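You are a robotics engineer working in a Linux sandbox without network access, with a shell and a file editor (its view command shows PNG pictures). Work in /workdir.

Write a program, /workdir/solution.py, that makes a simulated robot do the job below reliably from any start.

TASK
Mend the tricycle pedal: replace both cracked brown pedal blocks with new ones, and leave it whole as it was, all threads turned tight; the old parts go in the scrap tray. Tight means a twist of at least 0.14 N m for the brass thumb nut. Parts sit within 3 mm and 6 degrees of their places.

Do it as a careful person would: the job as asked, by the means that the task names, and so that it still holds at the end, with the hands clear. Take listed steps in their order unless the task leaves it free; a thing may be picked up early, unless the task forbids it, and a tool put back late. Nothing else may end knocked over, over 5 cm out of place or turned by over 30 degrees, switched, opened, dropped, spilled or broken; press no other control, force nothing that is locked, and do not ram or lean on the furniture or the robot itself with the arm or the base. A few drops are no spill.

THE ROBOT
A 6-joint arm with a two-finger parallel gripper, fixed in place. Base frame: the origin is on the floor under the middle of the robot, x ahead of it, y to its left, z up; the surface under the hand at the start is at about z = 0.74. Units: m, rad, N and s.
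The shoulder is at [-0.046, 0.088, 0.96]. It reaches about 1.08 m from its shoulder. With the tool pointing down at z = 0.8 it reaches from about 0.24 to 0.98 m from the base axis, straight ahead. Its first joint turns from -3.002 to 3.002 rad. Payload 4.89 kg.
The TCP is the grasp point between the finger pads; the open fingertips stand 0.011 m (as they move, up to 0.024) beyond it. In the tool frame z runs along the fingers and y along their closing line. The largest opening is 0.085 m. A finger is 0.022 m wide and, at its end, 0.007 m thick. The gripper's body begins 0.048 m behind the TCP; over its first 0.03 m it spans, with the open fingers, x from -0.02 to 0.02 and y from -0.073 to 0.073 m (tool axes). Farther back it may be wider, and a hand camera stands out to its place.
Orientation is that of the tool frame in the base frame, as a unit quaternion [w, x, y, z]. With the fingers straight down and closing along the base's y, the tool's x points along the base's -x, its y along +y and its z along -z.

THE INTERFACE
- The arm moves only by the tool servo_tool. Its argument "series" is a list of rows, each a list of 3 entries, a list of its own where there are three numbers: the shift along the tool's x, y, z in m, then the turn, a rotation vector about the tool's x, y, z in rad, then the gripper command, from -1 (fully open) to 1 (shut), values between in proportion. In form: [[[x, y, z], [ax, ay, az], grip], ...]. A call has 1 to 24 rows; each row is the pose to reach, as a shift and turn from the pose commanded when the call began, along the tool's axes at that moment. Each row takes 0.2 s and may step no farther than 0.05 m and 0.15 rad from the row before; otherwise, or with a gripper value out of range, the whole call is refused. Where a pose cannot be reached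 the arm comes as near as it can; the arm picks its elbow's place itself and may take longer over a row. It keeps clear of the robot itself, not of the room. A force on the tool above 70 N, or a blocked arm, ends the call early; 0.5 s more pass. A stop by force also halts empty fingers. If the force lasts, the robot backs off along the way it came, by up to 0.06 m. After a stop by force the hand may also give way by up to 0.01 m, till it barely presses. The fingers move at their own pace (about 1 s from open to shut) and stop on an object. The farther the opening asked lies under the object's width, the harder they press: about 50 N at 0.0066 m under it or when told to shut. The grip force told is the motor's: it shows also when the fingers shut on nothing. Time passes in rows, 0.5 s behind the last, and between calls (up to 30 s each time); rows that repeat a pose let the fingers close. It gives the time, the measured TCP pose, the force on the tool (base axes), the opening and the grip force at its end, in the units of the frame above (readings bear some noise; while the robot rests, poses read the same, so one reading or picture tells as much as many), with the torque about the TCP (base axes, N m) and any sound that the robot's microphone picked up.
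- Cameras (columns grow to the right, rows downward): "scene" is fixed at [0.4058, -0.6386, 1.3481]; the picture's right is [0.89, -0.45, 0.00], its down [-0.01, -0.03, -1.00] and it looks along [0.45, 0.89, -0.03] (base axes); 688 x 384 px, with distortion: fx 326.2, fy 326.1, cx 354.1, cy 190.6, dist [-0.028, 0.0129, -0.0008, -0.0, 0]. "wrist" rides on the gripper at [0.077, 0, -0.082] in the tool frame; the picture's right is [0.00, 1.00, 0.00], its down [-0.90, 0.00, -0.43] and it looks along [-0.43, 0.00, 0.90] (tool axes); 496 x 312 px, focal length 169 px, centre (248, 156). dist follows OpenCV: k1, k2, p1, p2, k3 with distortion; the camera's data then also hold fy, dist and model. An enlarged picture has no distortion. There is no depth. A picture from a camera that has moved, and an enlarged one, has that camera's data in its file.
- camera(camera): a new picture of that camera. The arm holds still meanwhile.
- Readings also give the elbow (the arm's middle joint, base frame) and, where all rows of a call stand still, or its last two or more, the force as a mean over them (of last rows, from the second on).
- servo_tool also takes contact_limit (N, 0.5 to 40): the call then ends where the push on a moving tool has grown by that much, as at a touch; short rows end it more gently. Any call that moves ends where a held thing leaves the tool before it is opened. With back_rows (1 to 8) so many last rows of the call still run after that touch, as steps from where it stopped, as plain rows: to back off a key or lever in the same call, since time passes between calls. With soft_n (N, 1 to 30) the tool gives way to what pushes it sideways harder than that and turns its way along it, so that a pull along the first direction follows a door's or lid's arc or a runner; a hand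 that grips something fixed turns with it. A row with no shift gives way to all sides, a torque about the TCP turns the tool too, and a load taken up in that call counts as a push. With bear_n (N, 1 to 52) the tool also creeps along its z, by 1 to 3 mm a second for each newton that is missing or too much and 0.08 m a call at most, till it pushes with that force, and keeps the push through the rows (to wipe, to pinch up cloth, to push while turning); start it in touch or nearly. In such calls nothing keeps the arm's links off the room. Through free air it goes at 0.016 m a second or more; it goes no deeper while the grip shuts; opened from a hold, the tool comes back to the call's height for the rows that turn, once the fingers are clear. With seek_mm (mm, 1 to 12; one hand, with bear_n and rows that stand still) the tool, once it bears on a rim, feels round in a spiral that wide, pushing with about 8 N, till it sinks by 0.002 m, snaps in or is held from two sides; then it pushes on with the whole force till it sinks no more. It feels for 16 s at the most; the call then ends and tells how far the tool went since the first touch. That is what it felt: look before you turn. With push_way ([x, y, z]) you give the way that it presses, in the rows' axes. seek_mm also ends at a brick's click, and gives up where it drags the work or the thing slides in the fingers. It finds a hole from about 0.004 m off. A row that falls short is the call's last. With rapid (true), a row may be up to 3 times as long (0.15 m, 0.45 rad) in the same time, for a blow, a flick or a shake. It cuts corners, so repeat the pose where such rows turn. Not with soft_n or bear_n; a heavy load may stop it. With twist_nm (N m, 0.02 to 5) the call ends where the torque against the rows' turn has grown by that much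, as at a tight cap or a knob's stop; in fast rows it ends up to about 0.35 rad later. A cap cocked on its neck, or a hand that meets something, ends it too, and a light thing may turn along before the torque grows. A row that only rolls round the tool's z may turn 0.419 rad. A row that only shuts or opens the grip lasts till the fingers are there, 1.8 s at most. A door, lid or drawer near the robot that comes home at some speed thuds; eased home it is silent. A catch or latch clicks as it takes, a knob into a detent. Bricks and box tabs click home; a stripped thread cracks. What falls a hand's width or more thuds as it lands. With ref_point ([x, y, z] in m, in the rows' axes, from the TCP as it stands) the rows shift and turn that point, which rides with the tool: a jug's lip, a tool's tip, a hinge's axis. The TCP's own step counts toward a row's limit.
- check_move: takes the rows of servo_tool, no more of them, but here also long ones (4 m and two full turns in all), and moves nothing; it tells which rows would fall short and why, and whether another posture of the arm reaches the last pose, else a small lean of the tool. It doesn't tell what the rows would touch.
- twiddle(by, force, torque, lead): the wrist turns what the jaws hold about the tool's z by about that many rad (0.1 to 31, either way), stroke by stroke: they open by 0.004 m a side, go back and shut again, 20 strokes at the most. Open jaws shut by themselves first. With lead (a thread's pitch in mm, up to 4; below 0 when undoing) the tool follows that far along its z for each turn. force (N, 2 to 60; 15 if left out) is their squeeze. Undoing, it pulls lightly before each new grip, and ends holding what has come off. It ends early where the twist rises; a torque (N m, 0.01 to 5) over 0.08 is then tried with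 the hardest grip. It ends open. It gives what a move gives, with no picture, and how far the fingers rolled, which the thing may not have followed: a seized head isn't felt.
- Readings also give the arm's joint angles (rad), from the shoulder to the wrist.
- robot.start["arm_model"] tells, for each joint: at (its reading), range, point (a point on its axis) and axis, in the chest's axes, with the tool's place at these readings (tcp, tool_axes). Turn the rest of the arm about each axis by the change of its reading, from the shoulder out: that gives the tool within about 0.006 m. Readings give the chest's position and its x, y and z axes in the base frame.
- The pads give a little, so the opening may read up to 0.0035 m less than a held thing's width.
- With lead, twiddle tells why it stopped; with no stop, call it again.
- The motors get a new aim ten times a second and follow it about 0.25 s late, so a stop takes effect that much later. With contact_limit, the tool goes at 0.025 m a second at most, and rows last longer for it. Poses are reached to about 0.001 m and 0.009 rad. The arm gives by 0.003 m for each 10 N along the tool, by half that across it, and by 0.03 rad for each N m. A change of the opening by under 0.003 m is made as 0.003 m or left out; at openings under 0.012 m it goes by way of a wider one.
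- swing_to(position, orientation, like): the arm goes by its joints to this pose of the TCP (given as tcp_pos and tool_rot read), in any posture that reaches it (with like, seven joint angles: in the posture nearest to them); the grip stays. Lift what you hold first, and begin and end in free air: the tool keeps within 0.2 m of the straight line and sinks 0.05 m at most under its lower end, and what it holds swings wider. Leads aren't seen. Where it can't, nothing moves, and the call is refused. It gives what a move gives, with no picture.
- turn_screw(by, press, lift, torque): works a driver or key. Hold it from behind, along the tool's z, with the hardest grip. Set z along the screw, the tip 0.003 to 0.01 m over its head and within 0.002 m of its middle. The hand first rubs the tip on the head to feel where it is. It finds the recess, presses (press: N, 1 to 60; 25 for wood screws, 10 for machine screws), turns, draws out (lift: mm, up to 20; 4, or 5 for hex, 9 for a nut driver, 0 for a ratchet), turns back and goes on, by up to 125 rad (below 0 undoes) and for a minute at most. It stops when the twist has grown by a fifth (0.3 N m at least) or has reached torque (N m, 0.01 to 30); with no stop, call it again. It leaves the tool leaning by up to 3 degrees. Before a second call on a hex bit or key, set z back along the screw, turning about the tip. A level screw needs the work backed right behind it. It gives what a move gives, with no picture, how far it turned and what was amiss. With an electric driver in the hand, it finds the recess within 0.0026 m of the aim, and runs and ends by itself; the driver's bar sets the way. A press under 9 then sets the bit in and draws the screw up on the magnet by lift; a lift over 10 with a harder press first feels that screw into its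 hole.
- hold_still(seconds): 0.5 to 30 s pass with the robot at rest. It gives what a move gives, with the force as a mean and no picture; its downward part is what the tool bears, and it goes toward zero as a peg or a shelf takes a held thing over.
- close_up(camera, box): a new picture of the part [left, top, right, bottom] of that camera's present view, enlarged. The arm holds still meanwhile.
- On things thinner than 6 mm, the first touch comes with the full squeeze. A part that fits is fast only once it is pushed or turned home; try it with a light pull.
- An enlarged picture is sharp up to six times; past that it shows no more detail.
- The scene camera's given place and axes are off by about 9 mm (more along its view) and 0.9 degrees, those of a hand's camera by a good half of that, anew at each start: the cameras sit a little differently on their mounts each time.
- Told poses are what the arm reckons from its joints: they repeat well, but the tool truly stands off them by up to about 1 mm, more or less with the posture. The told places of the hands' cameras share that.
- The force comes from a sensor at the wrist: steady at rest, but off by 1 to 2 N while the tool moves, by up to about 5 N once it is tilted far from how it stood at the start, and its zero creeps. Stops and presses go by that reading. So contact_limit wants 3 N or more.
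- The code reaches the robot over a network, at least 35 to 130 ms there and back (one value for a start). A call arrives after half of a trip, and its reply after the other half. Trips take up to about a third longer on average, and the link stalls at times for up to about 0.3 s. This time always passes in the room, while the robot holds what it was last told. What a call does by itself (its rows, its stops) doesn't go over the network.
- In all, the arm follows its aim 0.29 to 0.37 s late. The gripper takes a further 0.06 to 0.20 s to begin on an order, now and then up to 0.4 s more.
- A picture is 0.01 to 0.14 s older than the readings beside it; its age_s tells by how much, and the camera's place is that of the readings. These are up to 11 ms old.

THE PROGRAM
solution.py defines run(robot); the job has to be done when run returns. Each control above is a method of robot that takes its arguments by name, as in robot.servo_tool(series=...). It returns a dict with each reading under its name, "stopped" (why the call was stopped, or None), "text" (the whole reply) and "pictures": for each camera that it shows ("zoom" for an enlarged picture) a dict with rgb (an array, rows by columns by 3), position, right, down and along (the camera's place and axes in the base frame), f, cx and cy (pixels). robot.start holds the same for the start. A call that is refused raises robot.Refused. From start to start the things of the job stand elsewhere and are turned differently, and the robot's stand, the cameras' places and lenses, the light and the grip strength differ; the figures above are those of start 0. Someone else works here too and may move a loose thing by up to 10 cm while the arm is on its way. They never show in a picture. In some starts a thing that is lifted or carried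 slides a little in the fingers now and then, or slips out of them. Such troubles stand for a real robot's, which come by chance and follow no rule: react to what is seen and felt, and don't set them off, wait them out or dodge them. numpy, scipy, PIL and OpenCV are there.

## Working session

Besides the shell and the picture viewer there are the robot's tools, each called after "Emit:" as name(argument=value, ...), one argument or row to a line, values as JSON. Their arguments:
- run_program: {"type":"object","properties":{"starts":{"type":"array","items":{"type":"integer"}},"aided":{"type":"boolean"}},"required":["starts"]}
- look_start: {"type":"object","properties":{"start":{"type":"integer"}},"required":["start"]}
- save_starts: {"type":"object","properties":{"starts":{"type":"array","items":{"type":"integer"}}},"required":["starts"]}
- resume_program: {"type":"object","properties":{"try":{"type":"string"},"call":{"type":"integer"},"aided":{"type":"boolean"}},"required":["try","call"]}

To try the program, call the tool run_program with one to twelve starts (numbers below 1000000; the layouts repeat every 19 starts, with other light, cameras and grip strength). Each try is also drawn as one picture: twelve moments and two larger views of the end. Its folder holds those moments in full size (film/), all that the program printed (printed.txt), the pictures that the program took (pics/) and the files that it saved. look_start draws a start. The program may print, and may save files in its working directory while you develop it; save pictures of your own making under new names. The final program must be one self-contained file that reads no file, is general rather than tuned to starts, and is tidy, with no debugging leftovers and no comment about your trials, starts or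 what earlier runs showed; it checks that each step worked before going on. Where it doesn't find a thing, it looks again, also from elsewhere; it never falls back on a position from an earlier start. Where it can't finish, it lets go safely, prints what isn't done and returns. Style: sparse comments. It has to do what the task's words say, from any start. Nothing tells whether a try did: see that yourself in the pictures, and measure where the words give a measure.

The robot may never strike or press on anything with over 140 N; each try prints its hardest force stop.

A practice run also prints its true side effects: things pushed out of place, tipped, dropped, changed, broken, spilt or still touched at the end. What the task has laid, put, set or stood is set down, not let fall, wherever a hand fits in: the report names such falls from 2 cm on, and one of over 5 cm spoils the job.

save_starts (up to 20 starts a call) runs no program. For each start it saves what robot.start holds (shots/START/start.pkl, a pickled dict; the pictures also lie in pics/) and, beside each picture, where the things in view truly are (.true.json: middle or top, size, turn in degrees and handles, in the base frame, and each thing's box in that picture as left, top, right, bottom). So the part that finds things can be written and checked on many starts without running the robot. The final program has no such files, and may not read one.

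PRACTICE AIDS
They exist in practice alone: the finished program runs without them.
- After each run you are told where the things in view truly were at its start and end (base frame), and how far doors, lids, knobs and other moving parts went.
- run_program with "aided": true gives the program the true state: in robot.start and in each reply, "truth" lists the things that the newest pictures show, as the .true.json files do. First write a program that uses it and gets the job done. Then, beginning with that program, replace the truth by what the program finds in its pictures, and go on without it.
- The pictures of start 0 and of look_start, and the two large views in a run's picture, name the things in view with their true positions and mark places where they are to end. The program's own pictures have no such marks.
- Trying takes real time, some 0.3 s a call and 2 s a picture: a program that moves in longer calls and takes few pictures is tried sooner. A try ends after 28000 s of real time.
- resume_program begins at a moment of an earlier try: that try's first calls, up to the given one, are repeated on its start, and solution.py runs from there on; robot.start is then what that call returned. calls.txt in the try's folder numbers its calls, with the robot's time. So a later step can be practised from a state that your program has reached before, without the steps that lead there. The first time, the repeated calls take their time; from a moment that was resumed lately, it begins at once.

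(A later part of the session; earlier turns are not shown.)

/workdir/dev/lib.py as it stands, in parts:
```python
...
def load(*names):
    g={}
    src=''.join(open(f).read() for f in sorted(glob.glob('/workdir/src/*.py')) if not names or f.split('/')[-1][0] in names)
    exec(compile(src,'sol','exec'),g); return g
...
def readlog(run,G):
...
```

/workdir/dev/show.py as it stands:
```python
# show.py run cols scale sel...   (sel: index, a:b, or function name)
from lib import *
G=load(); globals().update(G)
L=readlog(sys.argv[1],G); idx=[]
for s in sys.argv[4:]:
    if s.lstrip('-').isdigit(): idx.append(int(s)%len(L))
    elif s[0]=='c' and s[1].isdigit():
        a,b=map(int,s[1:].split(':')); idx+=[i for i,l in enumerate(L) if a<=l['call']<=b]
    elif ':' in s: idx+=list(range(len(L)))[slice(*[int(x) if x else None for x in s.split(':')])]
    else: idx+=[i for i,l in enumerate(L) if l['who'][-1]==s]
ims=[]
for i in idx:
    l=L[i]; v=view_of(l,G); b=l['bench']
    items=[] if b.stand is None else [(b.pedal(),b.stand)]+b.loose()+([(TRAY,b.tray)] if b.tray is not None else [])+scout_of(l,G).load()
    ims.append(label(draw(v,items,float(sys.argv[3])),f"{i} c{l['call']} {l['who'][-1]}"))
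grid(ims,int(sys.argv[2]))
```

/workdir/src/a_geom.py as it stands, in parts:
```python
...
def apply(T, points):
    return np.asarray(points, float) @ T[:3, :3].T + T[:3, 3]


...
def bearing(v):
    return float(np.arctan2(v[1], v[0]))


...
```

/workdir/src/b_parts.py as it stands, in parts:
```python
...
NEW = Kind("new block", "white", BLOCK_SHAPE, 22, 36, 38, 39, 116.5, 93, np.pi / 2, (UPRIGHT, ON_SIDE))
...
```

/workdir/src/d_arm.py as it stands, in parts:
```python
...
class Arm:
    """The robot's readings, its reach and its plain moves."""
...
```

Emit:
run_program(
  starts=[0,5,9,10,14,16,17,18],
  aided=true,
)

```text
start 0: the program ran to its end; ended at 936 s after 593 calls; force stops 0; side effects: none; picture: runs/023_start0/film.png
truly, at the start (base frame, m): new white pedal block middle [0.181, 0.806, 0.781], turned -137.0 degrees; new white pedal block middle [0.076, 0.912, 0.781], turned 166.0 degrees; red end plate middle [0.258, 0.682, 0.858], turned -45.0 degrees; nylon spindle bush middle [0.258, 0.682, 0.863], turned -45.0 degrees; brass thumb nut middle [0.235, 0.705, 0.865], turned -45.0 degrees; brass thumb nut middle [0.281, 0.66, 0.865], turned -45.0 degrees; black dust cap middle [0.258, 0.682, 0.88], turned -45.0 degrees; cracked brown pedal block middle [0.235, 0.705, 0.82], turned -45.0 degrees; cracked brown pedal block middle [0.281, 0.66, 0.82], turned -45.0 degrees; scrap tray top [0.456, 0.59, 0.753], turned -45.0 degrees; pedal stand middle [0.258, 0.682, 0.815], turned -45.0 degrees; scrap tray middle [0.456, 0.59, 0.763], turned -45.0 degrees
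truly, at the end (base frame, m): new white pedal block middle [0.281, 0.659, 0.82], turned -135.0 degrees; new white pedal block middle [0.236, 0.704, 0.82], turned -135.0 degrees; red end plate middle [0.264, 0.769, 0.755], turned -10.0 degrees; nylon spindle bush middle [0.323, 0.601, 0.757], turned -45.0 degrees; brass thumb nut middle [0.365, 0.707, 0.759], turned 8.0 degrees; brass thumb nut middle [0.174, 0.749, 0.759], turned 76.0 degrees; black dust cap middle [0.322, 0.749, 0.757], turned -45.0 degrees; cracked brown pedal block middle [0.477, 0.568, 0.785], turned -45.0 degrees; cracked brown pedal block middle [0.435, 0.611, 0.785], turned -45.0 degrees; scrap tray top [0.456, 0.59, 0.753], turned -45.0 degrees; pedal stand middle [0.258, 0.682, 0.815], turned -45.0 degrees; pedal board middle [0.304, 0.728, 0.749], turned -45.0 degrees; scrap tray middle [0.456, 0.59, 0.763], turned -45.0 degrees; pedal leaflet middle [0.488, 0.912, 0.873], turned -45.0 degrees
Trying again: nothing between the fingers
Trying again: nothing between the fingers
Stopped: the end plate lies where the hand can't get at it. Not done: fit the end plate; fit the thumb nut; fit the thumb nut; fit the spindle bush; fit the dust cap.
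[ 593  935.9] cpu 35 pictures 89

start 5: the program ran to its end; ended at 1248 s after 826 calls; force stops 0; side effects: none; picture: runs/023_start5/film.png
truly, at the start (base frame, m): new white pedal block middle [-0.025, 0.95, 0.781], turned 11.0 degrees; new white pedal block middle [-0.025, 0.795, 0.781], turned 68.0 degrees; red end plate middle [0.152, 0.718, 0.858], turned -45.0 degrees; brass thumb nut middle [0.129, 0.74, 0.865], turned -45.0 degrees; brass thumb nut middle [0.175, 0.695, 0.865], turned -45.0 degrees; black dust cap middle [0.152, 0.718, 0.88], turned -45.0 degrees; cracked brown pedal block middle [0.129, 0.74, 0.82], turned -45.0 degrees; cracked brown pedal block middle [0.175, 0.695, 0.82], turned -45.0 degrees; scrap tray top [0.35, 0.626, 0.753], turned -45.0 degrees
truly, at the end (base frame, m): new white pedal block middle [0.129, 0.741, 0.82], turned 45.0 degrees; new white pedal block middle [0.175, 0.696, 0.82], turned 45.0 degrees; red end plate middle [0.152, 0.719, 0.858], turned -45.0 degrees; nylon spindle bush middle [0.152, 0.719, 0.863], turned -45.0 degrees; brass thumb nut middle [0.129, 0.741, 0.865], turned 142.0 degrees; brass thumb nut middle [0.175, 0.696, 0.865], turned -88.0 degrees; black dust cap middle [0.152, 0.719, 0.88], turned -38.0 degrees; cracked brown pedal block middle [0.372, 0.605, 0.785], turned -45.0 degrees; cracked brown pedal block middle [0.329, 0.648, 0.785], turned -45.0 degrees; scrap tray top [0.35, 0.626, 0.753], turned -45.0 degrees; pedal stand middle [0.152, 0.719, 0.815], turned -45.0 degrees; pedal board middle [0.198, 0.764, 0.749], turned -45.0 degrees; scrap tray middle [0.35, 0.626, 0.763], turned -45.0 degrees; pedal leaflet middle [0.386, 0.95, 0.873],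 turned -46.0 degrees
The pedal is mended.
[ 826 1247.8] cpu 30 pictures 88

start 9: the program ran to its end; ended at 1127 s after 768 calls; force stops 0; side effects: none; picture: runs/023_start9/film.png
truly, at the start (base frame, m): new white pedal block middle [0.173, 0.843, 0.781], turned -32.0 degrees; new white pedal block middle [0.107, 0.822, 0.781], turned 61.0 degrees; red end plate middle [0.258, 0.612, 0.858], turned -45.0 degrees; nylon spindle bush middle [0.258, 0.612, 0.863], turned -45.0 degrees; brass thumb nut middle [0.235, 0.634, 0.865], turned -45.0 degrees; brass thumb nut middle [0.281, 0.589, 0.865], turned -45.0 degrees; black dust cap middle [0.258, 0.612, 0.88], turned -45.0 degrees; cracked brown pedal block middle [0.235, 0.634, 0.82], turned -45.0 degrees; cracked brown pedal block middle [0.281, 0.589, 0.82], turned -45.0 degrees; scrap tray top [0.456, 0.52, 0.753], turned -45.0 degrees; pedal stand middle [0.258, 0.612, 0.815], turned -45.0 degrees; pedal board middle [0.304, 0.658, 0.749], turned -45.0 degrees
truly, at the end (base frame, m): new white pedal block middle [0.281, 0.589, 0.82], turned -45.0 degrees; new white pedal block middle [0.236, 0.635, 0.82], turned 45.0 degrees; red end plate middle [0.259, 0.612, 0.858], turned -46.0 degrees; nylon spindle bush middle [0.258, 0.612, 0.863], turned -20.0 degrees; brass thumb nut middle [0.236, 0.635, 0.865], turned -43.0 degrees; brass thumb nut middle [0.281, 0.589, 0.865], turned 36.0 degrees; black dust cap middle [0.259, 0.612, 0.88], turned 27.0 degrees; cracked brown pedal block middle [0.482, 0.496, 0.785], turned -45.0 degrees; cracked brown pedal block middle [0.436, 0.541, 0.785], turned -45.0 degrees; scrap tray top [0.456, 0.52, 0.753], turned -45.0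 degrees; pedal stand middle [0.259, 0.612, 0.815], turned -45.0 degrees; pedal board middle [0.304, 0.658, 0.749], turned -45.0 degrees; scrap tray middle [0.456, 0.52, 0.763], turned -45.0 degrees; pedal leaflet middle [0.453, 0.881, 0.873], turned -45.0 degrees
The pedal is mended.
[ 768 1127.2] cpu 24 pictures 76

start 10: the program ran to its end; ended at 561 s after 351 calls; force stops 0; side effects: none; picture: runs/023_start10/film.png
truly, at the start (base frame, m): new white pedal block middle [0.744, 0.793, 0.751], turned -173.0 degrees; new white pedal block middle [0.785, 0.705, 0.781], turned 123.0 degrees; red end plate middle [0.715, 0.45, 0.858], turned -90.0 degrees; brass thumb nut middle [0.715, 0.418, 0.865], turned -90.0 degrees; black dust cap middle [0.715, 0.45, 0.88], turned -90.0 degrees; cracked brown pedal block middle [0.715, 0.482, 0.82], turned -90.0 degrees; cracked brown pedal block middle [0.715, 0.418, 0.82], turned -90.0 degrees; scrap tray top [0.79, 0.245, 0.753], turned -90.0 degrees
truly, at the end (base frame, m): new white pedal block middle [0.744, 0.793, 0.751], turned -173.0 degrees; new white pedal block middle [0.785, 0.705, 0.781], turned 123.0 degrees; red end plate middle [0.673, 0.619, 0.755], turned -90.0 degrees; nylon spindle bush middle [0.718, 0.348, 0.757], turned -90.0 degrees; brass thumb nut middle [0.808, 0.393, 0.759], turned -34.0 degrees; brass thumb nut middle [0.719, 0.558, 0.759], turned 19.0 degrees; black dust cap middle [0.808, 0.453, 0.757], turned -90.0 degrees; cracked brown pedal block middle [0.79, 0.214, 0.785], turned -90.0 degrees; cracked brown pedal block middle [0.791, 0.275, 0.785], turned -90.0 degrees; scrap tray top [0.79, 0.245, 0.753], turned -90.0 degrees; scrap tray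 middle [0.79, 0.245, 0.763], turned -90.0 degrees; pedal stand middle [0.715, 0.45, 0.815], turned -90.0 degrees; pedal board middle [0.78, 0.45, 0.749], turned -90.0 degrees; pedal leaflet middle [1.042, 0.459, 0.873], turned -89.0 degrees; yellow duster middle [0.768, -0.124, 0.76], its own corners [[0.825, -0.093, 0.741], [0.864, -0.17, 0.741], [0.772, -0.098, 0.787], [0.71, -0.05, 0.741]], 21% lying open
Stopped: the new block lies where the hand can't get at it. Not done: fit the new block; fit the new block; fit the end plate; fit the thumb nut; fit the thumb nut; fit t
[ 351  561.0] cpu 16 pictures 43

start 14: the program ran to its end; ended at 1129 s after 757 calls; force stops 0; side effects: none; picture: runs/023_start14/film.png
truly, at the start (base frame, m): new white pedal block middle [0.031, 0.923, 0.781], turned -71.0 degrees; new white pedal block middle [-0.037, 0.729, 0.751], turned -77.0 degrees; red end plate middle [0.187, 0.682, 0.858], turned -45.0 degrees; nylon spindle bush middle [0.187, 0.682, 0.863], turned -45.0 degrees; brass thumb nut middle [0.165, 0.705, 0.865], turned -45.0 degrees; brass thumb nut middle [0.21, 0.66, 0.865], turned -45.0 degrees; black dust cap middle [0.187, 0.682, 0.88], turned -45.0 degrees; cracked brown pedal block middle [0.165, 0.705, 0.82], turned -45.0 degrees; cracked brown pedal block middle [0.21, 0.66, 0.82], turned -45.0 degrees; scrap tray top [0.385, 0.59, 0.753], turned -45.0 degrees; pedal stand middle [0.187, 0.682, 0.815], turned -45.0 degrees
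truly, at the end (base frame, m): new white pedal block middle [0.165, 0.704, 0.82], turned -45.0 degrees; new white pedal block middle [0.21, 0.659, 0.82], turned 134.0 degrees; red end plate middle [0.187, 0.681, 0.858], turned -45.0 degrees; nylon spindle bush middle [0.187, 0.681, 0.863], turned -22.0 degrees; brass thumb nut middle [0.165, 0.704, 0.865], turned 147.0 degrees; brass thumb nut middle [0.21, 0.659, 0.865], turned -67.0 degrees; black dust cap middle [0.187, 0.681, 0.88], turned 17.0 degrees; cracked brown pedal block middle [0.407, 0.568, 0.785], turned -45.0 degrees; cracked brown pedal block middle [0.364, 0.61, 0.785], turned -45.0 degrees; scrap tray top [0.385, 0.59, 0.753], turned -45.0 degrees; pedal stand middle [0.187, 0.681, 0.815], turned -45.0 degrees; pedal board middle [0.233, 0.728, 0.749], turned -45.0 degrees; scrap tray middle [0.385, 0.59, 0.763], turned -45.0 degrees; pedal leaflet middle [0.413, 0.922, 0.873], turned -45.0 degrees
The pedal is mended.
[ 757 1129.0] cpu 22 pictures 79

start 16: the program ran to its end; ended at 1504 s after 894 calls; force stops 0; side effects: none; picture: runs/023_start16/film.png
truly, at the start (base frame, m): new white pedal block middle [0.612, 0.666, 0.781], turned -47.0 degrees; new white pedal block middle [0.655, 0.67, 0.781], turned -16.0 degrees; red end plate middle [0.615, 0.4, 0.858], turned -90.0 degrees; nylon spindle bush middle [0.615, 0.4, 0.863], turned -90.0 degrees; brass thumb nut middle [0.615, 0.432, 0.865], turned -90.0 degrees; brass thumb nut middle [0.615, 0.368, 0.865], turned -90.0 degrees; black dust cap middle [0.615, 0.4, 0.88], turned -90.0 degrees; cracked brown pedal block middle [0.615, 0.432, 0.82], turned -90.0 degrees; cracked brown pedal block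 middle [0.615, 0.368, 0.82], turned -90.0 degrees; scrap tray top [0.69, 0.195, 0.753], turned -90.0 degrees; yellow duster middle [0.668, -0.174, 0.76], its own corners [[0.725, -0.143, 0.741], [0.764, -0.22, 0.741], [0.672, -0.148, 0.787], [0.61, -0.1, 0.741]], 21% lying open; scrap tray middle [0.69, 0.195, 0.763], turned -90.0 degrees
truly, at the end (base frame, m): new white pedal block middle [0.614, 0.431, 0.82], turned -89.0 degrees; new white pedal block middle [0.614, 0.366, 0.82], turned -90.0 degrees; red end plate middle [0.615, 0.399, 0.858], turned -90.0 degrees; nylon spindle bush middle [0.614, 0.399, 0.863], turned -91.0 degrees; brass thumb nut middle [0.614, 0.431, 0.865], turned -93.0 degrees; brass thumb nut middle [0.614, 0.367, 0.865], turned 179.0 degrees; black dust cap middle [0.614, 0.399, 0.88], turned -12.0 degrees; cracked brown pedal block middle [0.688, 0.163, 0.785], turned -90.0 degrees; cracked brown pedal block middle [0.689, 0.224, 0.785], turned -89.0 degrees; scrap tray top [0.69, 0.194, 0.753], turned -90.0 degrees; pedal stand middle [0.614, 0.399, 0.815], turned -89.0 degrees; pedal board middle [0.68, 0.399, 0.749], turned -90.0 degrees; scrap tray middle [0.69, 0.194, 0.763], turned -90.0 degrees; pedal leaflet middle [0.946, 0.401, 0.873], turned -90.0 degrees
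Trying again: nothing between the fingers
The pedal is mended.
[ 894 1504.4] cpu 33 pictures 110

start 17: the program ran to its end; ended at 1298 s after 868 calls; force stops 0; side effects: none; picture: runs/023_start17/film.png
truly, at the start (base frame, m): new white pedal block middle [0.083, 0.967, 0.781], turned 21.0 degrees; new white pedal block middle [0.141, 0.898, 0.781], turned -150.0 degrees; red end plate middle [0.258, 0.753, 0.858], turned -45.0 degrees; brass thumb nut middle [0.281, 0.73, 0.865], turned -45.0 degrees; black dust cap middle [0.258, 0.753, 0.88], turned -45.0 degrees; cracked brown pedal block middle [0.235, 0.776, 0.82], turned -45.0 degrees; cracked brown pedal block middle [0.281, 0.73, 0.82], turned -45.0 degrees; scrap tray top [0.456, 0.661, 0.753], turned -45.0 degrees
truly, at the end (base frame, m): new white pedal block middle [0.235, 0.775, 0.82], turned -135.0 degrees; new white pedal block middle [0.281, 0.73, 0.82], turned -135.0 degrees; red end plate middle [0.258, 0.752, 0.858], turned 135.0 degrees; nylon spindle bush middle [0.258, 0.753, 0.863], turned -45.0 degrees; brass thumb nut middle [0.235, 0.775, 0.865], turned -42.0 degrees; brass thumb nut middle [0.281, 0.73, 0.865], turned -176.0 degrees; black dust cap middle [0.258, 0.752, 0.88], turned -42.0 degrees; cracked brown pedal block middle [0.477, 0.639, 0.785], turned -45.0 degrees; cracked brown pedal block middle [0.435, 0.681, 0.785], turned -45.0 degrees; scrap tray top [0.456, 0.661, 0.753], turned -45.0 degrees; pedal stand middle [0.258, 0.752, 0.815], turned -45.0 degrees; pedal board middle [0.304, 0.799, 0.749], turned -45.0 degrees; scrap tray middle [0.456, 0.661, 0.763], turned -45.0 degrees; pedal leaflet middle [0.442, 1.037, 0.873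], turned -44.0 degrees
Trying again: nothing between the fingers
The pedal is mended.
[ 868 1298.0] cpu 35 pictures 94

start 18: the program ran to its end; ended at 1120 s after 712 calls; force stops 0; side effects: none; picture: runs/023_start18/film.png
truly, at the start (base frame, m): new white pedal block middle [0.085, 0.822, 0.781], turned 43.0 degrees; new white pedal block middle [0.049, 0.962, 0.781], turned -36.0 degrees; red end plate middle [0.152, 0.718, 0.858], turned -45.0 degrees; nylon spindle bush middle [0.152, 0.718, 0.863], turned -45.0 degrees; brass thumb nut middle [0.129, 0.74, 0.865], turned -45.0 degrees; brass thumb nut middle [0.175, 0.695, 0.865], turned -45.0 degrees; black dust cap middle [0.152, 0.718, 0.88], turned -45.0 degrees; cracked brown pedal block middle [0.129, 0.74, 0.82], turned -45.0 degrees; cracked brown pedal block middle [0.175, 0.695, 0.82], turned -45.0 degrees; scrap tray top [0.35, 0.626, 0.753], turned -45.0 degrees; pedal stand middle [0.152, 0.718, 0.815], turned -45.0 degrees; pedal board middle [0.198, 0.764, 0.749], turned -45.0 degrees; scrap tray middle [0.35, 0.626, 0.763], turned -45.0 degrees
truly, at the end (base frame, m): new white pedal block middle [0.13, 0.741, 0.82], turned 45.0 degrees; new white pedal block middle [0.175, 0.695, 0.82], turned 45.0 degrees; red end plate middle [0.152, 0.718, 0.858], turned 135.0 degrees; nylon spindle bush middle [0.152, 0.718, 0.863], turned -44.0 degrees; brass thumb nut middle [0.13, 0.741, 0.865], turned -125.0 degrees; brass thumb nut middle [0.175, 0.695, 0.865], turned 174.0 degrees; black dust cap middle [0.152, 0.718, 0.88], turned -43.0 degrees; cracked brown pedal block middle [0.329, 0.648, 0.785], turned -45.0 degrees; cracked brown pedal block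 middle [0.371, 0.604, 0.785], turned -45.0 degrees; scrap tray top [0.35, 0.626, 0.753], turned -45.0 degrees; pedal stand middle [0.152, 0.718, 0.815], turned -45.0 degrees; pedal board middle [0.198, 0.764, 0.749], turned -45.0 degrees; scrap tray middle [0.35, 0.626, 0.763], turned -45.0 degrees; pedal leaflet middle [0.382, 0.947, 0.873], turned -45.0 degrees
The pedal is mended.
[ 712 1119.5] cpu 21 pictures 73
```

```bash
cd /workdir; grep -v "feel\|see_tray\|heard: pop" runs/023_start0/trace.txt | cut -c1-185 | tail -42
```

```text
[ 122  222.3] identify new block [0.019 0.937 0.76 ] True at [0.0765 0.9112 0.7815] tilt 0.0 err [ 0.5 -0.8  0.5] true tilt 0 0.8
[ 128  229.8] looked over 0.5 0.012
[ 128  229.8] == lay_aside dust cap
[ 141  249.8] load dust cap shift [ 1.2 -0.  -1.3] turn 3.4 sup 0.72 | assumed at [0.3227 0.7503 0.8281] tilt 0.2 err [0.7 0.3 0.1] true tilt 0
[ 149  261.6] == lay_aside spindle bush
[ 162  277.8] load spindle bush shift [ 1.4 -0.  -3.4] turn -0.5 sup 0.46 | assumed at [0.3224 0.6004 0.8277] tilt 0.2 err [ 0.4 -0.6 -0.3] true tilt 0
[ 170  289.3] == lay_aside thumb nut
[ 254  420.8] load thumb nut shift [ 1.1 -0.  -1.9] turn 0.0 sup 0.66 | assumed at [0.173  0.7489 0.8296] tilt 0.2 err [ 0.  -1.1 -0.4] true tilt 1
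[ 262  432.5] == lay_aside thumb nut
[ 342  554.4] load thumb nut shift [ 0.3  0.  -1.2] turn 0.3 sup 0.79 | assumed at [0.3655 0.7078 0.8304] tilt 0.1 err [ 0.5 -0.2  0.4] true tilt 0
[ 350  566.1] == lay_aside end plate
[ 360  582.9]   . servo_tool stopped: stopped in row 9: the held thing left the tool; the commande heard: None [0.258  0.6819 0.9142] [-0.1 -0.1 -0.8] 0.0179
Trying again: nothing between the fingers
[ 368  593.6] sits_on end plate 0.0 True 0.0 0.24
[ 368  593.6] == lay_aside end plate
[ 381  618.9] REMEASURED [0.2577 0.6811 0.7495] yaw 134.98 true [0.258, 0.682, 0.815] -45.0
[ 395  649.1]   . servo_tool stopped: stopped in row 16: the held thing left the tool; the command heard: None [0.2669 0.7777 0.8693] [-0.2 -0.2  0. ] 0.0179
Trying again: nothing between the fingers
[ 398  652.3] == lay_aside end plate
[ 410  673.4] identify end plate [0.263 0.767 0.756] True at [0.2637 0.7681 0.756 ] tilt 0.0 err [ 0.7 -0.9  1. ] true tilt 0 0.82
[ 410  673.4] == discard old block
[ 426  700.2] load old block shift [-2.6 -0.   3.4] turn 1.4 sup 0.64 | assumed at [0.4358 0.611  0.8556] tilt 0.0 err [-0.2 -0.   0.6] true tilt 0
[ 434  711.6] == discard old block
[ 449  735.0] load old block shift [-2.4 -0.   3.1] turn 1.1 sup 0.72 | assumed at [0.4785 0.5681 0.8554] tilt 0.1 err [0.5 0.1 0.4] true tilt 0
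[ 457  746.3] == refit new block
[ 460  751.8] refine new block True at [0.181  0.8049 0.7815] tilt 0.0 err [ 0.  -1.1  0.5] true tilt 0 0.67
[ 472  766.6] load new block shift [-2.7 -0.   3.3] turn 1.3 sup 0.72 | assumed at [0.2812 0.6586 0.9385] tilt 0.2 err [ 0.2 -0.4  0.5] true tilt 0
[ 482  780.8] lowered new block [0.8 0.  0. ] [-0.3 -0.1 52.6] [0.3 0.2 0.3]
[ 484  786.1] home new block [0.2 0.3 0. ] [ 0.2 -0.1 -0.1] [-1.  -1.   6.5]
[ 487  790.0] == refit new block
[ 487  790.0] == restage new block
[ 491  795.0] refine new block True at [0.0763 0.9107 0.7815] tilt 0.0 err [ 0.3 -1.3  0.5] true tilt 0 0.64
[ 502  809.9] load new block shift [-2.  -0.   1.9] turn 1.2 sup 0.75 | assumed at [0.3757 0.7613 0.8511] tilt 0.2 err [-0.3 -0.7  1.1] true tilt 0
[ 514  824.7] refine new block True at [0.3758 0.7606 0.7815] tilt 0.0 err [-0.2 -1.4  0.5] true tilt 0 0.68
[ 533  854.5] REMEASURED [0.2581 0.681  0.7495] yaw 135.44 true [0.258, 0.682, 0.815] -45.0
[ 539  868.4] load new block shift [-2.2 -0.   4. ] turn 5.6 sup 0.7 | assumed at [0.2353 0.7033 0.9387] tilt 0.3 err [ 0.3 -0.7  1.7] true tilt 4
[ 584  916.7] lowered new block [1.2 0.9 0. ] [-0.2 -0.2 51.2] [-0.3  0.7  0.1]
[ 589  930.2] home new block [ 0.3 -0.6  0.8] [ 0.1  0.3 -0.3] [ 1.2 -4.3 12.9]
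[ 592  934.7] == refit end plate
[ 592  934.7] == restage end plate
Stopped: the end plate lies where the hand can't get at it. Not done: fit the end plate; fit the thumb nut; fit the thumb nut; fit the spindle bush; fit the dust cap.
[ 593  935.9] cpu 35 pictures 89
```

```bash
cd /workdir; for s in 16 17; do echo "-- $s"; grep -B2 -A14 "Trying" runs/023_start$s/trace.txt | grep -v feel | cut -c1-185; done; echo; head -12 runs/023_start10/trace.txt | cut -c1-185; grep -c REMEAS runs/023*/trace.txt
```

```text
-- 16
[ 773 1298.4]   . servo_tool stopped: stopped in row 1: the held thing left the tool; the commande heard: None [0.6137 0.4005 0.9086] [-4.4 -0.9 -0.1] 0.0196
Trying again: nothing between the fingers
[ 782 1312.9] sits_on spindle bush 0.0 True 0.0022500000000000003 0.22
[ 782 1312.9] == refit spindle bush
[ 805 1352.8] REMEASURED [0.6136 0.3982 0.7497] yaw 90.61 true [0.614, 0.399, 0.815] -89.0
[ 818 1382.9] REMEASURED [0.6135 0.3982 0.7497] yaw 90.63 true [0.614, 0.399, 0.815] -89.0
[ 831 1412.9] REMEASURED [0.6137 0.3979 0.7497] yaw 90.44 true [0.614, 0.399, 0.815] -89.0
[ 836 1427.8] load spindle bush shift [ 3.8  0.  -2.6] turn 2.3 sup 0.69 | assumed at [0.6133 0.3978 0.9152] tilt 0.0 err [ 0.3 -0.2  3.2] true tilt 0
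[ 842 1437.9] lowered spindle bush [0. 0. 0.] [0.1 0.  4. ] [1.6 0.6 1.2]
[ 843 1440.0] home spindle bush [0.2 0.1 2. ] [ 0.1 -0.1  0. ] [ 0.7 -0.3  0.2]
[ 846 1443.4] == refit dust cap
[ 849 1446.8] refine dust cap True at [0.7055 0.3951 0.7578] tilt 0.0 err [-0.5 -0.9  0.8] true tilt 0 0.93
[ 862 1462.5] load dust cap shift [ 0.1  0.  -1.8] turn 5.5 sup 0.61 | assumed at [0.6142 0.3981 0.9148] tilt 0.5 err [ 0.2 -1.9  0.8] true tilt 0
-- 17
[ 488  755.3] refine end plate True at [0.4007 0.8021 0.7566] tilt 0.0 err [-0.3  0.1  1.6] true tilt 0 0.82
[ 498  767.8]   . servo_tool stopped: stopped in row 2: the held thing left the tool; the commande heard: None [0.4006 0.8015 0.8476] [ 0.2  0.7 -0.6] 0.018
Trying again: nothing between the fingers
[ 501  771.0] == refit end plate
[ 510  785.9] identify end plate [0.395 0.79  0.757] True at [0.3944 0.7955 0.7566] tilt 0.0 err [-0.6 -0.5  1.6] true tilt 0 0.87
[ 515  794.8] refine end plate True at [0.3945 0.7954 0.7566] tilt 0.0 err [-0.5 -0.6  1.6] true tilt 0 0.88
[ 531  821.1] load end plate shift [ 0.5  0.  -0.2] turn 0.0 sup 0.79 | assumed at [0.258  0.7525 0.9137] tilt 0.2 err [0.  0.5 1.7] true tilt 0
[ 537  830.6] lowered end plate [0. 0. 0.] [-0.2 -0.4  5.6] [ 0.1  0.7 -0.4]
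[ 538  833.0] home end plate [ 0.3  0.4 -0. ] [ 0.3 -0.1  0. ] [-1.1  0.   4. ]
[ 541  836.6] == refit thumb nut
[ 544  839.2] refine thumb nut True at [0.2846 0.8566 0.7601] tilt 0.0 err [-0.4 -0.4  1.1] true tilt 0 0.77
[ 556  852.9] load thumb nut shift [ 0.5 -0.  -1. ] turn 0.7 sup 0.77 | assumed at [0.28   0.7293 0.9177] tilt 0.1 err [0.  0.3 0.7] true tilt 1
[ 561  859.9] lowered thumb nut [0. 0. 0.] [0.5 0.  6.7] [0.4 0.3 0. ]

[   6    5.9] pedal [0.7101 0.4418 0.749 ] yaw 89.92 true [0.715, 0.45, 0.815] -90.0 wood [0.1566 0.3019]
[  29   51.0] calib [0.7152 0.4504 0.7493] yaw 89.95 true [0.715, 0.45, 0.815] -90.0 mount [ 4.4  4.7 10.2] [-0.12 -0.03 -0.1 ]
[  36   65.9] see_tray True (array([0.7898, 0.2456, 0.7493]), np.float64(89.9))
[  36   65.9] board [0.7803 0.4514 0.7493] [0.3021 0.1525] tray [0.7898 0.2456 0.7493] 89.9
[  40   75.0] identify new block [0.744 0.795 0.76 ] True at [0.745  0.7932 0.7511] tilt 90.0 err [1.  0.2 0.1] true tilt 90 0.74
[  43   81.0] identify new block [0.796 0.741 0.76 ] False None 0.0
[  50   91.0] identify new block [0.811 0.72  0.76 ] True at [0.785  0.7054 0.7813] tilt 0.0 err [-0.   0.4  0.3] true tilt 0 0.79
[  56   98.7] looked over 0.54 0.015
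[  56   98.7] == lay_aside dust cap
[  67  119.5]   . servo_tool stopped: None heard: pop [0.7154 0.45   0.9132] [ 0.9 -0.2 -1.2] 0.022
[  70  122.4] load dust cap shift [ 0.2 -0.  -2.4] turn -1.8 sup 0.89 | assumed at [0.8075 0.4532 0.8271] tilt 0.0 err [-0.5  0.2 -0.9] true tilt 0
[  78  135.2] == lay_aside spindle bush
runs/023_start0/trace.txt:2
runs/023_start10/trace.txt:0
runs/023_start14/trace.txt:2
runs/023_start16/trace.txt:10
runs/023_start17/trace.txt:1
runs/023_start18/trace.txt:0
runs/023_start5/trace.txt:2
runs/023_start9/trace.txt:2
```

```bash
cd /workdir/dev; cat > t15.py <<'EOF'
from lib import *
G=load(); globals().update(G)
class R: pass
r=R(); r.start=pickle.load(open('/workdir/shots/10/start.pkl','rb'))
a=Arm(r); print(a.hub,a.offset,a.upper,a.fore,a.link,a.hand); print(r.start['arm_model']['range'])
L=readlog('023_start10',G); b=L[-1]['bench']
for p in b.parts:
    if p.kind is NEW: print(apply(p.T,p.kind.shape.middle),p.T[:3,2],np.degrees(bearing(p.T[:3,2])),np.degrees(bearing(p.T[:3,0])))
EOF
python t15.py; python show.py 023_start10 3 1 identify survey
```

```text
[ 0.0601 -0.0001  0.9599] 0.13405252 0.42502995574755525 0.39205550903905434 0.10021871090097681 0.24197491602508395
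[[-2.96706, 2.96706], [-1.65806, 1.95477], [0.0, 0.0], [0.03491, 2.86234], [-1.15192, 4.76475], [-2.96706, 2.96706], [-3.05433, 3.05433]]
[0.745  0.7932 0.7511] [-0.1087  0.9941  0.    ] 96.24298839314265 96.24298839314265
[0.785  0.7054 0.7813] [0. 0. 1.] 0.0 34.28989965406673
```

View /workdir/dev/m.png

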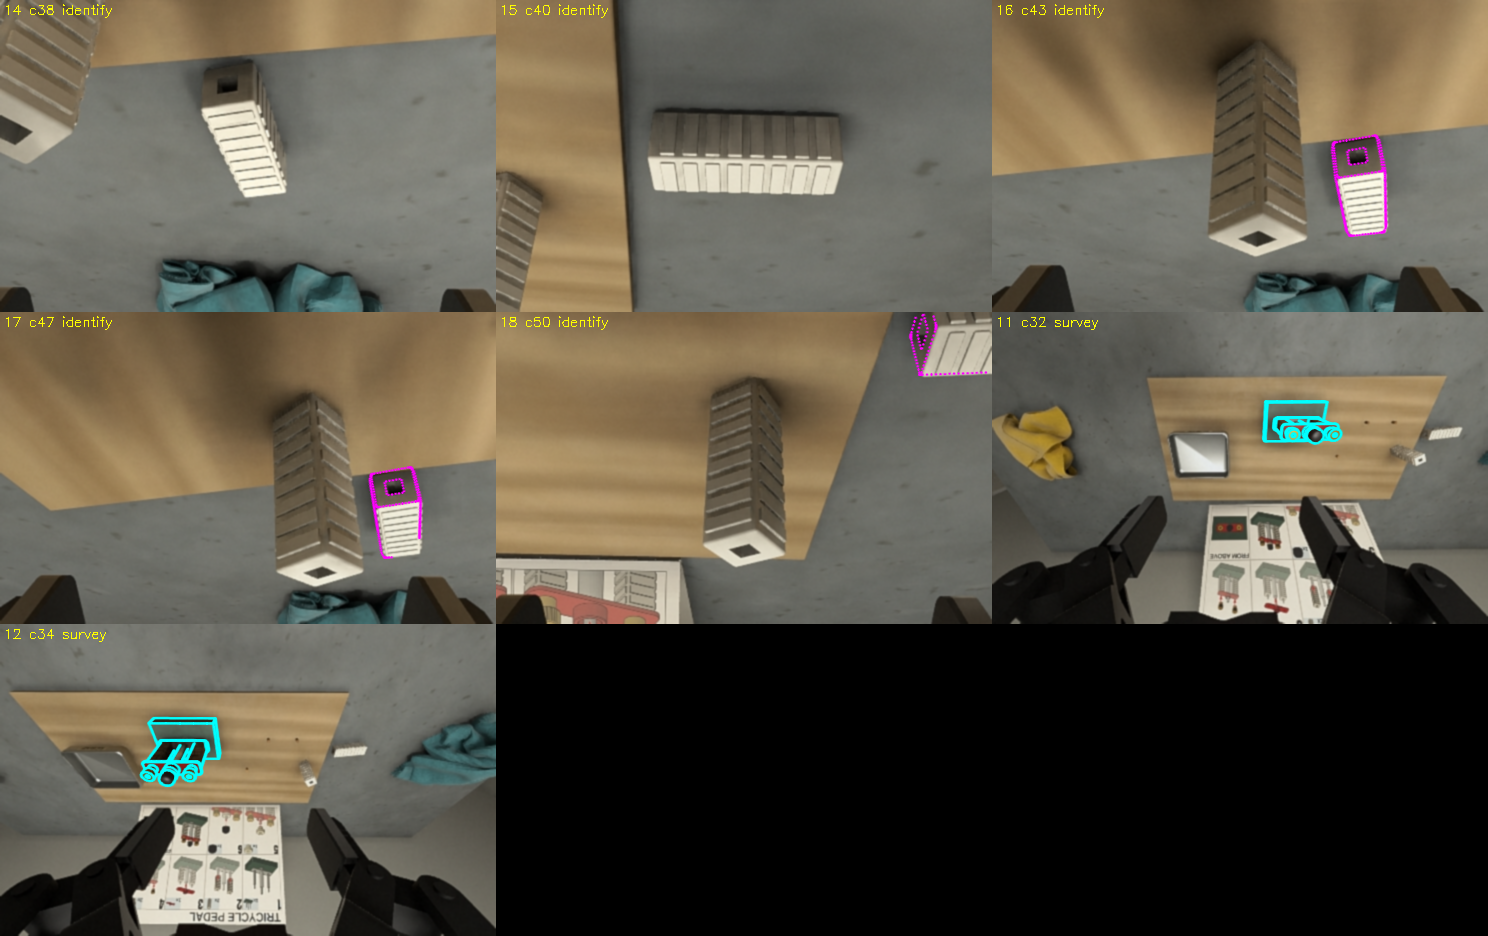

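```bash
cd /workdir && wc -l src/*.py dev/wrap.py && cat src/a_geom.py src/b_parts.py
```

```text
  154 src/a_geom.py
   72 src/b_parts.py
  210 src/c_view.py
  188 src/d_arm.py
  214 src/e_bench.py
  366 src/f_scout.py
  474 src/g_job.py
   85 dev/wrap.py
 1763 total
"""Mends the tricycle pedal: strips it, swaps both blocks and builds it up again."""
import contextlib
import functools
import itertools

import cv2
import numpy as np
from scipy.spatial import ConvexHull, cKDTree
from scipy.spatial.transform import Rotation

MM = 0.001
X, Y, Z = np.eye(3)


# ---------------------------------------------------------------- poses

def unit(v):
    return v / np.linalg.norm(v)


def rot(vector):
    return Rotation.from_rotvec(vector).as_matrix()


def rotvec(R):
    return Rotation.from_matrix(R).as_rotvec()


def pose(p=(0, 0, 0), R=np.eye(3)):
    T = np.eye(4)
    T[:3, :3], T[:3, 3] = R, p
    return T


def inv(T):
    return pose(-T[:3, :3].T @ T[:3, 3], T[:3, :3].T)


def apply(T, points):
    return np.asarray(points, float) @ T[:3, :3].T + T[:3, 3]


def shifted(T, by):
    return pose(by) @ T


def nudged(T, step):
    """T shifted by step[:3] and turned about its own origin by step[3:], in base axes."""
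    return pose(T[:3, 3] + step[:3], rot(step[3:]) @ T[:3, :3])


def bearing(v):
    return float(np.arctan2(v[1], v[0]))


def wrap(angle, period=2 * np.pi):
    return (angle + period / 2) % period - period / 2


def angle_between(a, b):
    return float(np.arccos(np.clip(unit(a) @ unit(b), -1, 1)))


def apart(a, b):
    return float(np.linalg.norm(np.asarray(a)[:2] - np.asarray(b)[:2]))


def facing(heading, lean=0.0):
    """Fingers down, the camera looking toward the heading; lean tips the fingers that way too."""
    return rot(Z * heading) @ np.diag([-1.0, 1.0, -1.0]) @ rot(-Y * lean)


# ---------------------------------------------------------------- shapes

def circle(radius, n=32):
    a = np.arange(n) * 2 * np.pi / n
    return radius * np.c_[np.cos(a), np.sin(a)]


def oblong(length, width, corner=0.0):
    a = np.linspace(0, np.pi / 2, 7 if corner else 1)
    arcs = []
    for k, sign in enumerate([(1, 1), (-1, 1), (-1, -1), (1, -1)]):
        middle = np.multiply(sign, (length / 2 - corner, width / 2 - corner))
        arcs.append(middle + corner * np.c_[np.cos(a + k * np.pi / 2), np.sin(a + k * np.pi / 2)])
    return np.vstack(arcs)


def loop(outline, z, x=0.0):
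    return np.c_[outline + (x, 0), np.full(len(outline), z)] * MM


def prism(outline, low, high, x=0.0):
    return np.vstack([loop(outline, low, x), loop(outline, high, x)])


def lathe(*profile):
    return np.vstack([loop(circle(radius), z) for radius, z in profile])


def box(xs, ys, zs):
    return np.array(list(itertools.product(xs, ys, zs))) * MM


class Shape:
    """Convex pieces, plus marks (a loop and the normal of its face), with points along all edges."""

    def __init__(self, pieces, marks=(), spacing=1.5 * MM):
        self.pieces, self.marks = list(pieces), list(marks)
        self.corners = np.vstack(self.pieces)
        self.middle = (self.corners.min(0) + self.corners.max(0)) / 2
        self.planes, edges = [], []
        for corners in self.pieces:
            hull = ConvexHull(corners)
            self.planes.append(np.unique(hull.equations.round(7), axis=0))
            normals = hull.equations[:, :3]
            for face, k in np.ndindex(len(normals), 3):
                other = hull.neighbors[face, k]
                bend = normals[face] @ normals[other]
                if face < other and bend < 0.9999:
                    a, b = corners[np.delete(hull.simplices[face], k)]
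                    edges.append((a, b, normals[face], normals[other], bend < 0.5))
        for line, normal in marks:
            edges += [(a, b, normal, normal, True) for a, b in zip(line, np.roll(line, 1, axis=0))]
        rows = []
        for a, b, first, second, sharp in edges:
            length = np.linalg.norm(b - a)
            n = max(1, round(length / spacing))
            rows += [np.r_[a + (b - a) * (k + 0.5) / n, (b - a) / length, first, second, sharp,
                           length / n / spacing] for k in range(n)]
        rows = np.array(rows)
        self.points, self.along, self.first, self.second = np.split(rows[:, :12], 4, axis=1)
        self.sharp, self.share = rows[:, 12] > 0, rows[:, 13]

    def hides(self, points, eye):
        """Which points the shape covers as seen from the eye, all in its own frame."""
        hidden = np.zeros(len(points), bool)
        for planes in self.planes:
            start = points @ planes[:, :3].T + planes[:, 3] + 0.1 * MM
            end = planes[:, :3] @ eye + planes[:, 3] + 0.1 * MM
            with np.errstate(divide="ignore", invalid="ignore"):
                crossing = start / (start - end)
            enter = np.where(start > 0, np.where(end > 0, np.inf, crossing), 0).max(axis=1)
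            leave = np.where((start <= 0) & (end > 0), crossing, 1).min(axis=1)
            hidden |= enter < leave
        return hidden

    def contains(self, points):
        return np.any([(points @ planes[:, :3].T + planes[:, 3]).max(axis=1) < 0 for planes in self.planes], axis=0)

    def resting(self, R, spot):
        """The pose in which the shape, turned by R, rests with its middle over the spot."""
        middle = R @ self.middle
        return pose(spot - np.r_[middle[:2], (self.corners @ R[2]).min()], R)


# ---------------------------------------------------------------- the parts (mm, z up from each one's foot)

class Kind:
    """A kind of part: its shape and colour, how it is gripped and how it sits on the pedal."""

    def __init__(self, name, colour, shape, width, hold, waist, seat, post, caught, period, rests):
        self.name, self.colour, self.shape = name, colour, shape
        self.width = width * MM  # across the fingers
        self.hold = hold * MM  # where the fingertips end in a grip from above
        self.waist = waist * MM  # where a grip from any other side takes it
        self.seat = seat * MM  # its foot over the stand's, once in place
        self.post = post * MM  # the tip of the post that it goes over
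        self.caught = caught * MM  # it is surely on that post once its foot is this low
        self.period = period  # of its turn about z; 0 if round
        self.rests = [rot(turn) for turn in rests]  # the ways in which it may lie
        self.height = shape.corners[:, 2].max()
        self.size = np.ptp(shape.corners, axis=0).max()


def bore(outline, z, up=1, x=0.0):
    return loop(outline, z, x), Z * up


ROD = 32
RIBS = np.vstack([oblong(21.6, 15.6), oblong(15.6, 21.6)])
BLOCK_SHAPE = Shape([np.vstack([prism(oblong(19.6, 19.6, 1), 0, 64), prism(RIBS, 2, 62)])],
                    [bore(oblong(8, 8), 64), bore(oblong(8, 8), 0, -1)])
PLATE_SHAPE = Shape([prism(oblong(91.8, 26, 6), 0, 3), prism(circle(11), 3, 13)],
                    [bore(circle(8), 13), bore(circle(8), 0, -1)]
                    + [bore(circle(3.2, 16), z, up, x) for x in (-ROD, ROD) for z, up in ((3, 1), (0, -1))])
NUT_SHAPE = Shape([prism(circle(6.9), 0, 8.5), lathe((6.9, 8.5), (9.3, 10), (9.3, 20))],
                  [bore(circle(2.7, 16), 20), bore(circle(2.7, 16), 0, -1)])
BUSH_SHAPE = Shape([prism(circle(7), 0, 10), prism(circle(11.2), 10, 17)],
                   [bore(circle(4.3, 16), 17), bore(circle(4.3, 16), 0, -1)])
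CAP_SHAPE = Shape([lathe((10.75, 0), (10.75, 9.6), (10.1, 12.7), (7.8, 14.9), (5.3, 15.8), (2, 16.2))],
                  [bore(circle(4.2, 16), 0, -1)])

UPRIGHT, ON_SIDE, ON_HEAD = Y * 0, Y * np.pi / 2, Y * np.pi
NEW = Kind("new block", "white", BLOCK_SHAPE, 22, 36, 38, 39, 116.5, 93, np.pi / 2, (UPRIGHT, ON_SIDE))
OLD = Kind("old block", "brown", BLOCK_SHAPE, 22, 36, 38, 39, 116.5, 93, np.pi / 2, (UPRIGHT, ON_SIDE))
PLATE = Kind("end plate", "red", PLATE_SHAPE, 22, 4.5, 3, 103, 132, 111, np.pi, (UPRIGHT, ON_HEAD, X * 1.72))
NUT = Kind("thumb nut", "brass", NUT_SHAPE, 20, 12, 15, 106, 116.5, 114, 0, (UPRIGHT, ON_HEAD, ON_SIDE, Y * 1.28))
BUSH = Kind("spindle bush", "white", BUSH_SHAPE, 23, 10.7, 13.5, 106, 132, 111, 0, (UPRIGHT, ON_HEAD, ON_SIDE, Y * 1.1))
CAP = Kind("dust cap", "black", CAP_SHAPE, 22, 3, 5.5, 123, 132, 129, 0, (UPRIGHT, ON_HEAD, ON_SIDE))
PITCH = 0.8 * MM

STAND = Shape([prism(oblong(119, 79.4), 0, 23.3), prism(oblong(91.6, 25.7, 7), 36.4, 39.4), prism(circle(7.6), 39, 103),
               lathe((4, 103), (4, 131), (3, 132))]
              + [prism(oblong(6.4, 6.4), 39, 99, x) for x in (-ROD, ROD)]
              + [prism(circle(2.3, 16), 99, 116.5, x) for x in (-ROD, ROD)])
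TRAY = Shape([prism(oblong(130, 110, 12), 0, 28)], spacing=3 * MM)
TRAY_RIM = Shape([prism(oblong(125.5, 105.5, 12), 27.8, 28)], spacing=3 * MM)
TRAY_WALLS = Shape([box((-65, 65), (-55, 55), (0, 4))]
                   + [box((-65, 65), (s * 51, s * 55), (0, 28)) for s in (-1, 1)]
                   + [box((s * 61, s * 65), (-55, 55), (0, 28)) for s in (-1, 1)], spacing=3 * MM)
STAND_HALF, STAND_FOOT, PEDAL_TOP = np.array([60, 40]) * MM, 24 * MM, 139 * MM
TRAY_HALF, TRAY_FLOOR = np.array([61, 51]) * MM, 4 * MM
BOARD_THICKNESS = 9 * MM
TABLE = 0.74
POSTS = (-ROD * MM, ROD * MM)


@functools.lru_cache(None)
def pedal_shape(fitted):
    """The stand with the given (kind, post) pairs on it."""
    pieces, marks = list(STAND.pieces), []
    for kind, post in fitted:
        pieces += [corners + (post, 0, kind.seat) for corners in kind.shape.pieces]
        marks += [(line + (post, 0, kind.seat), normal) for line, normal in kind.shape.marks]
    return Shape(pieces, marks, 2 * MM)
```

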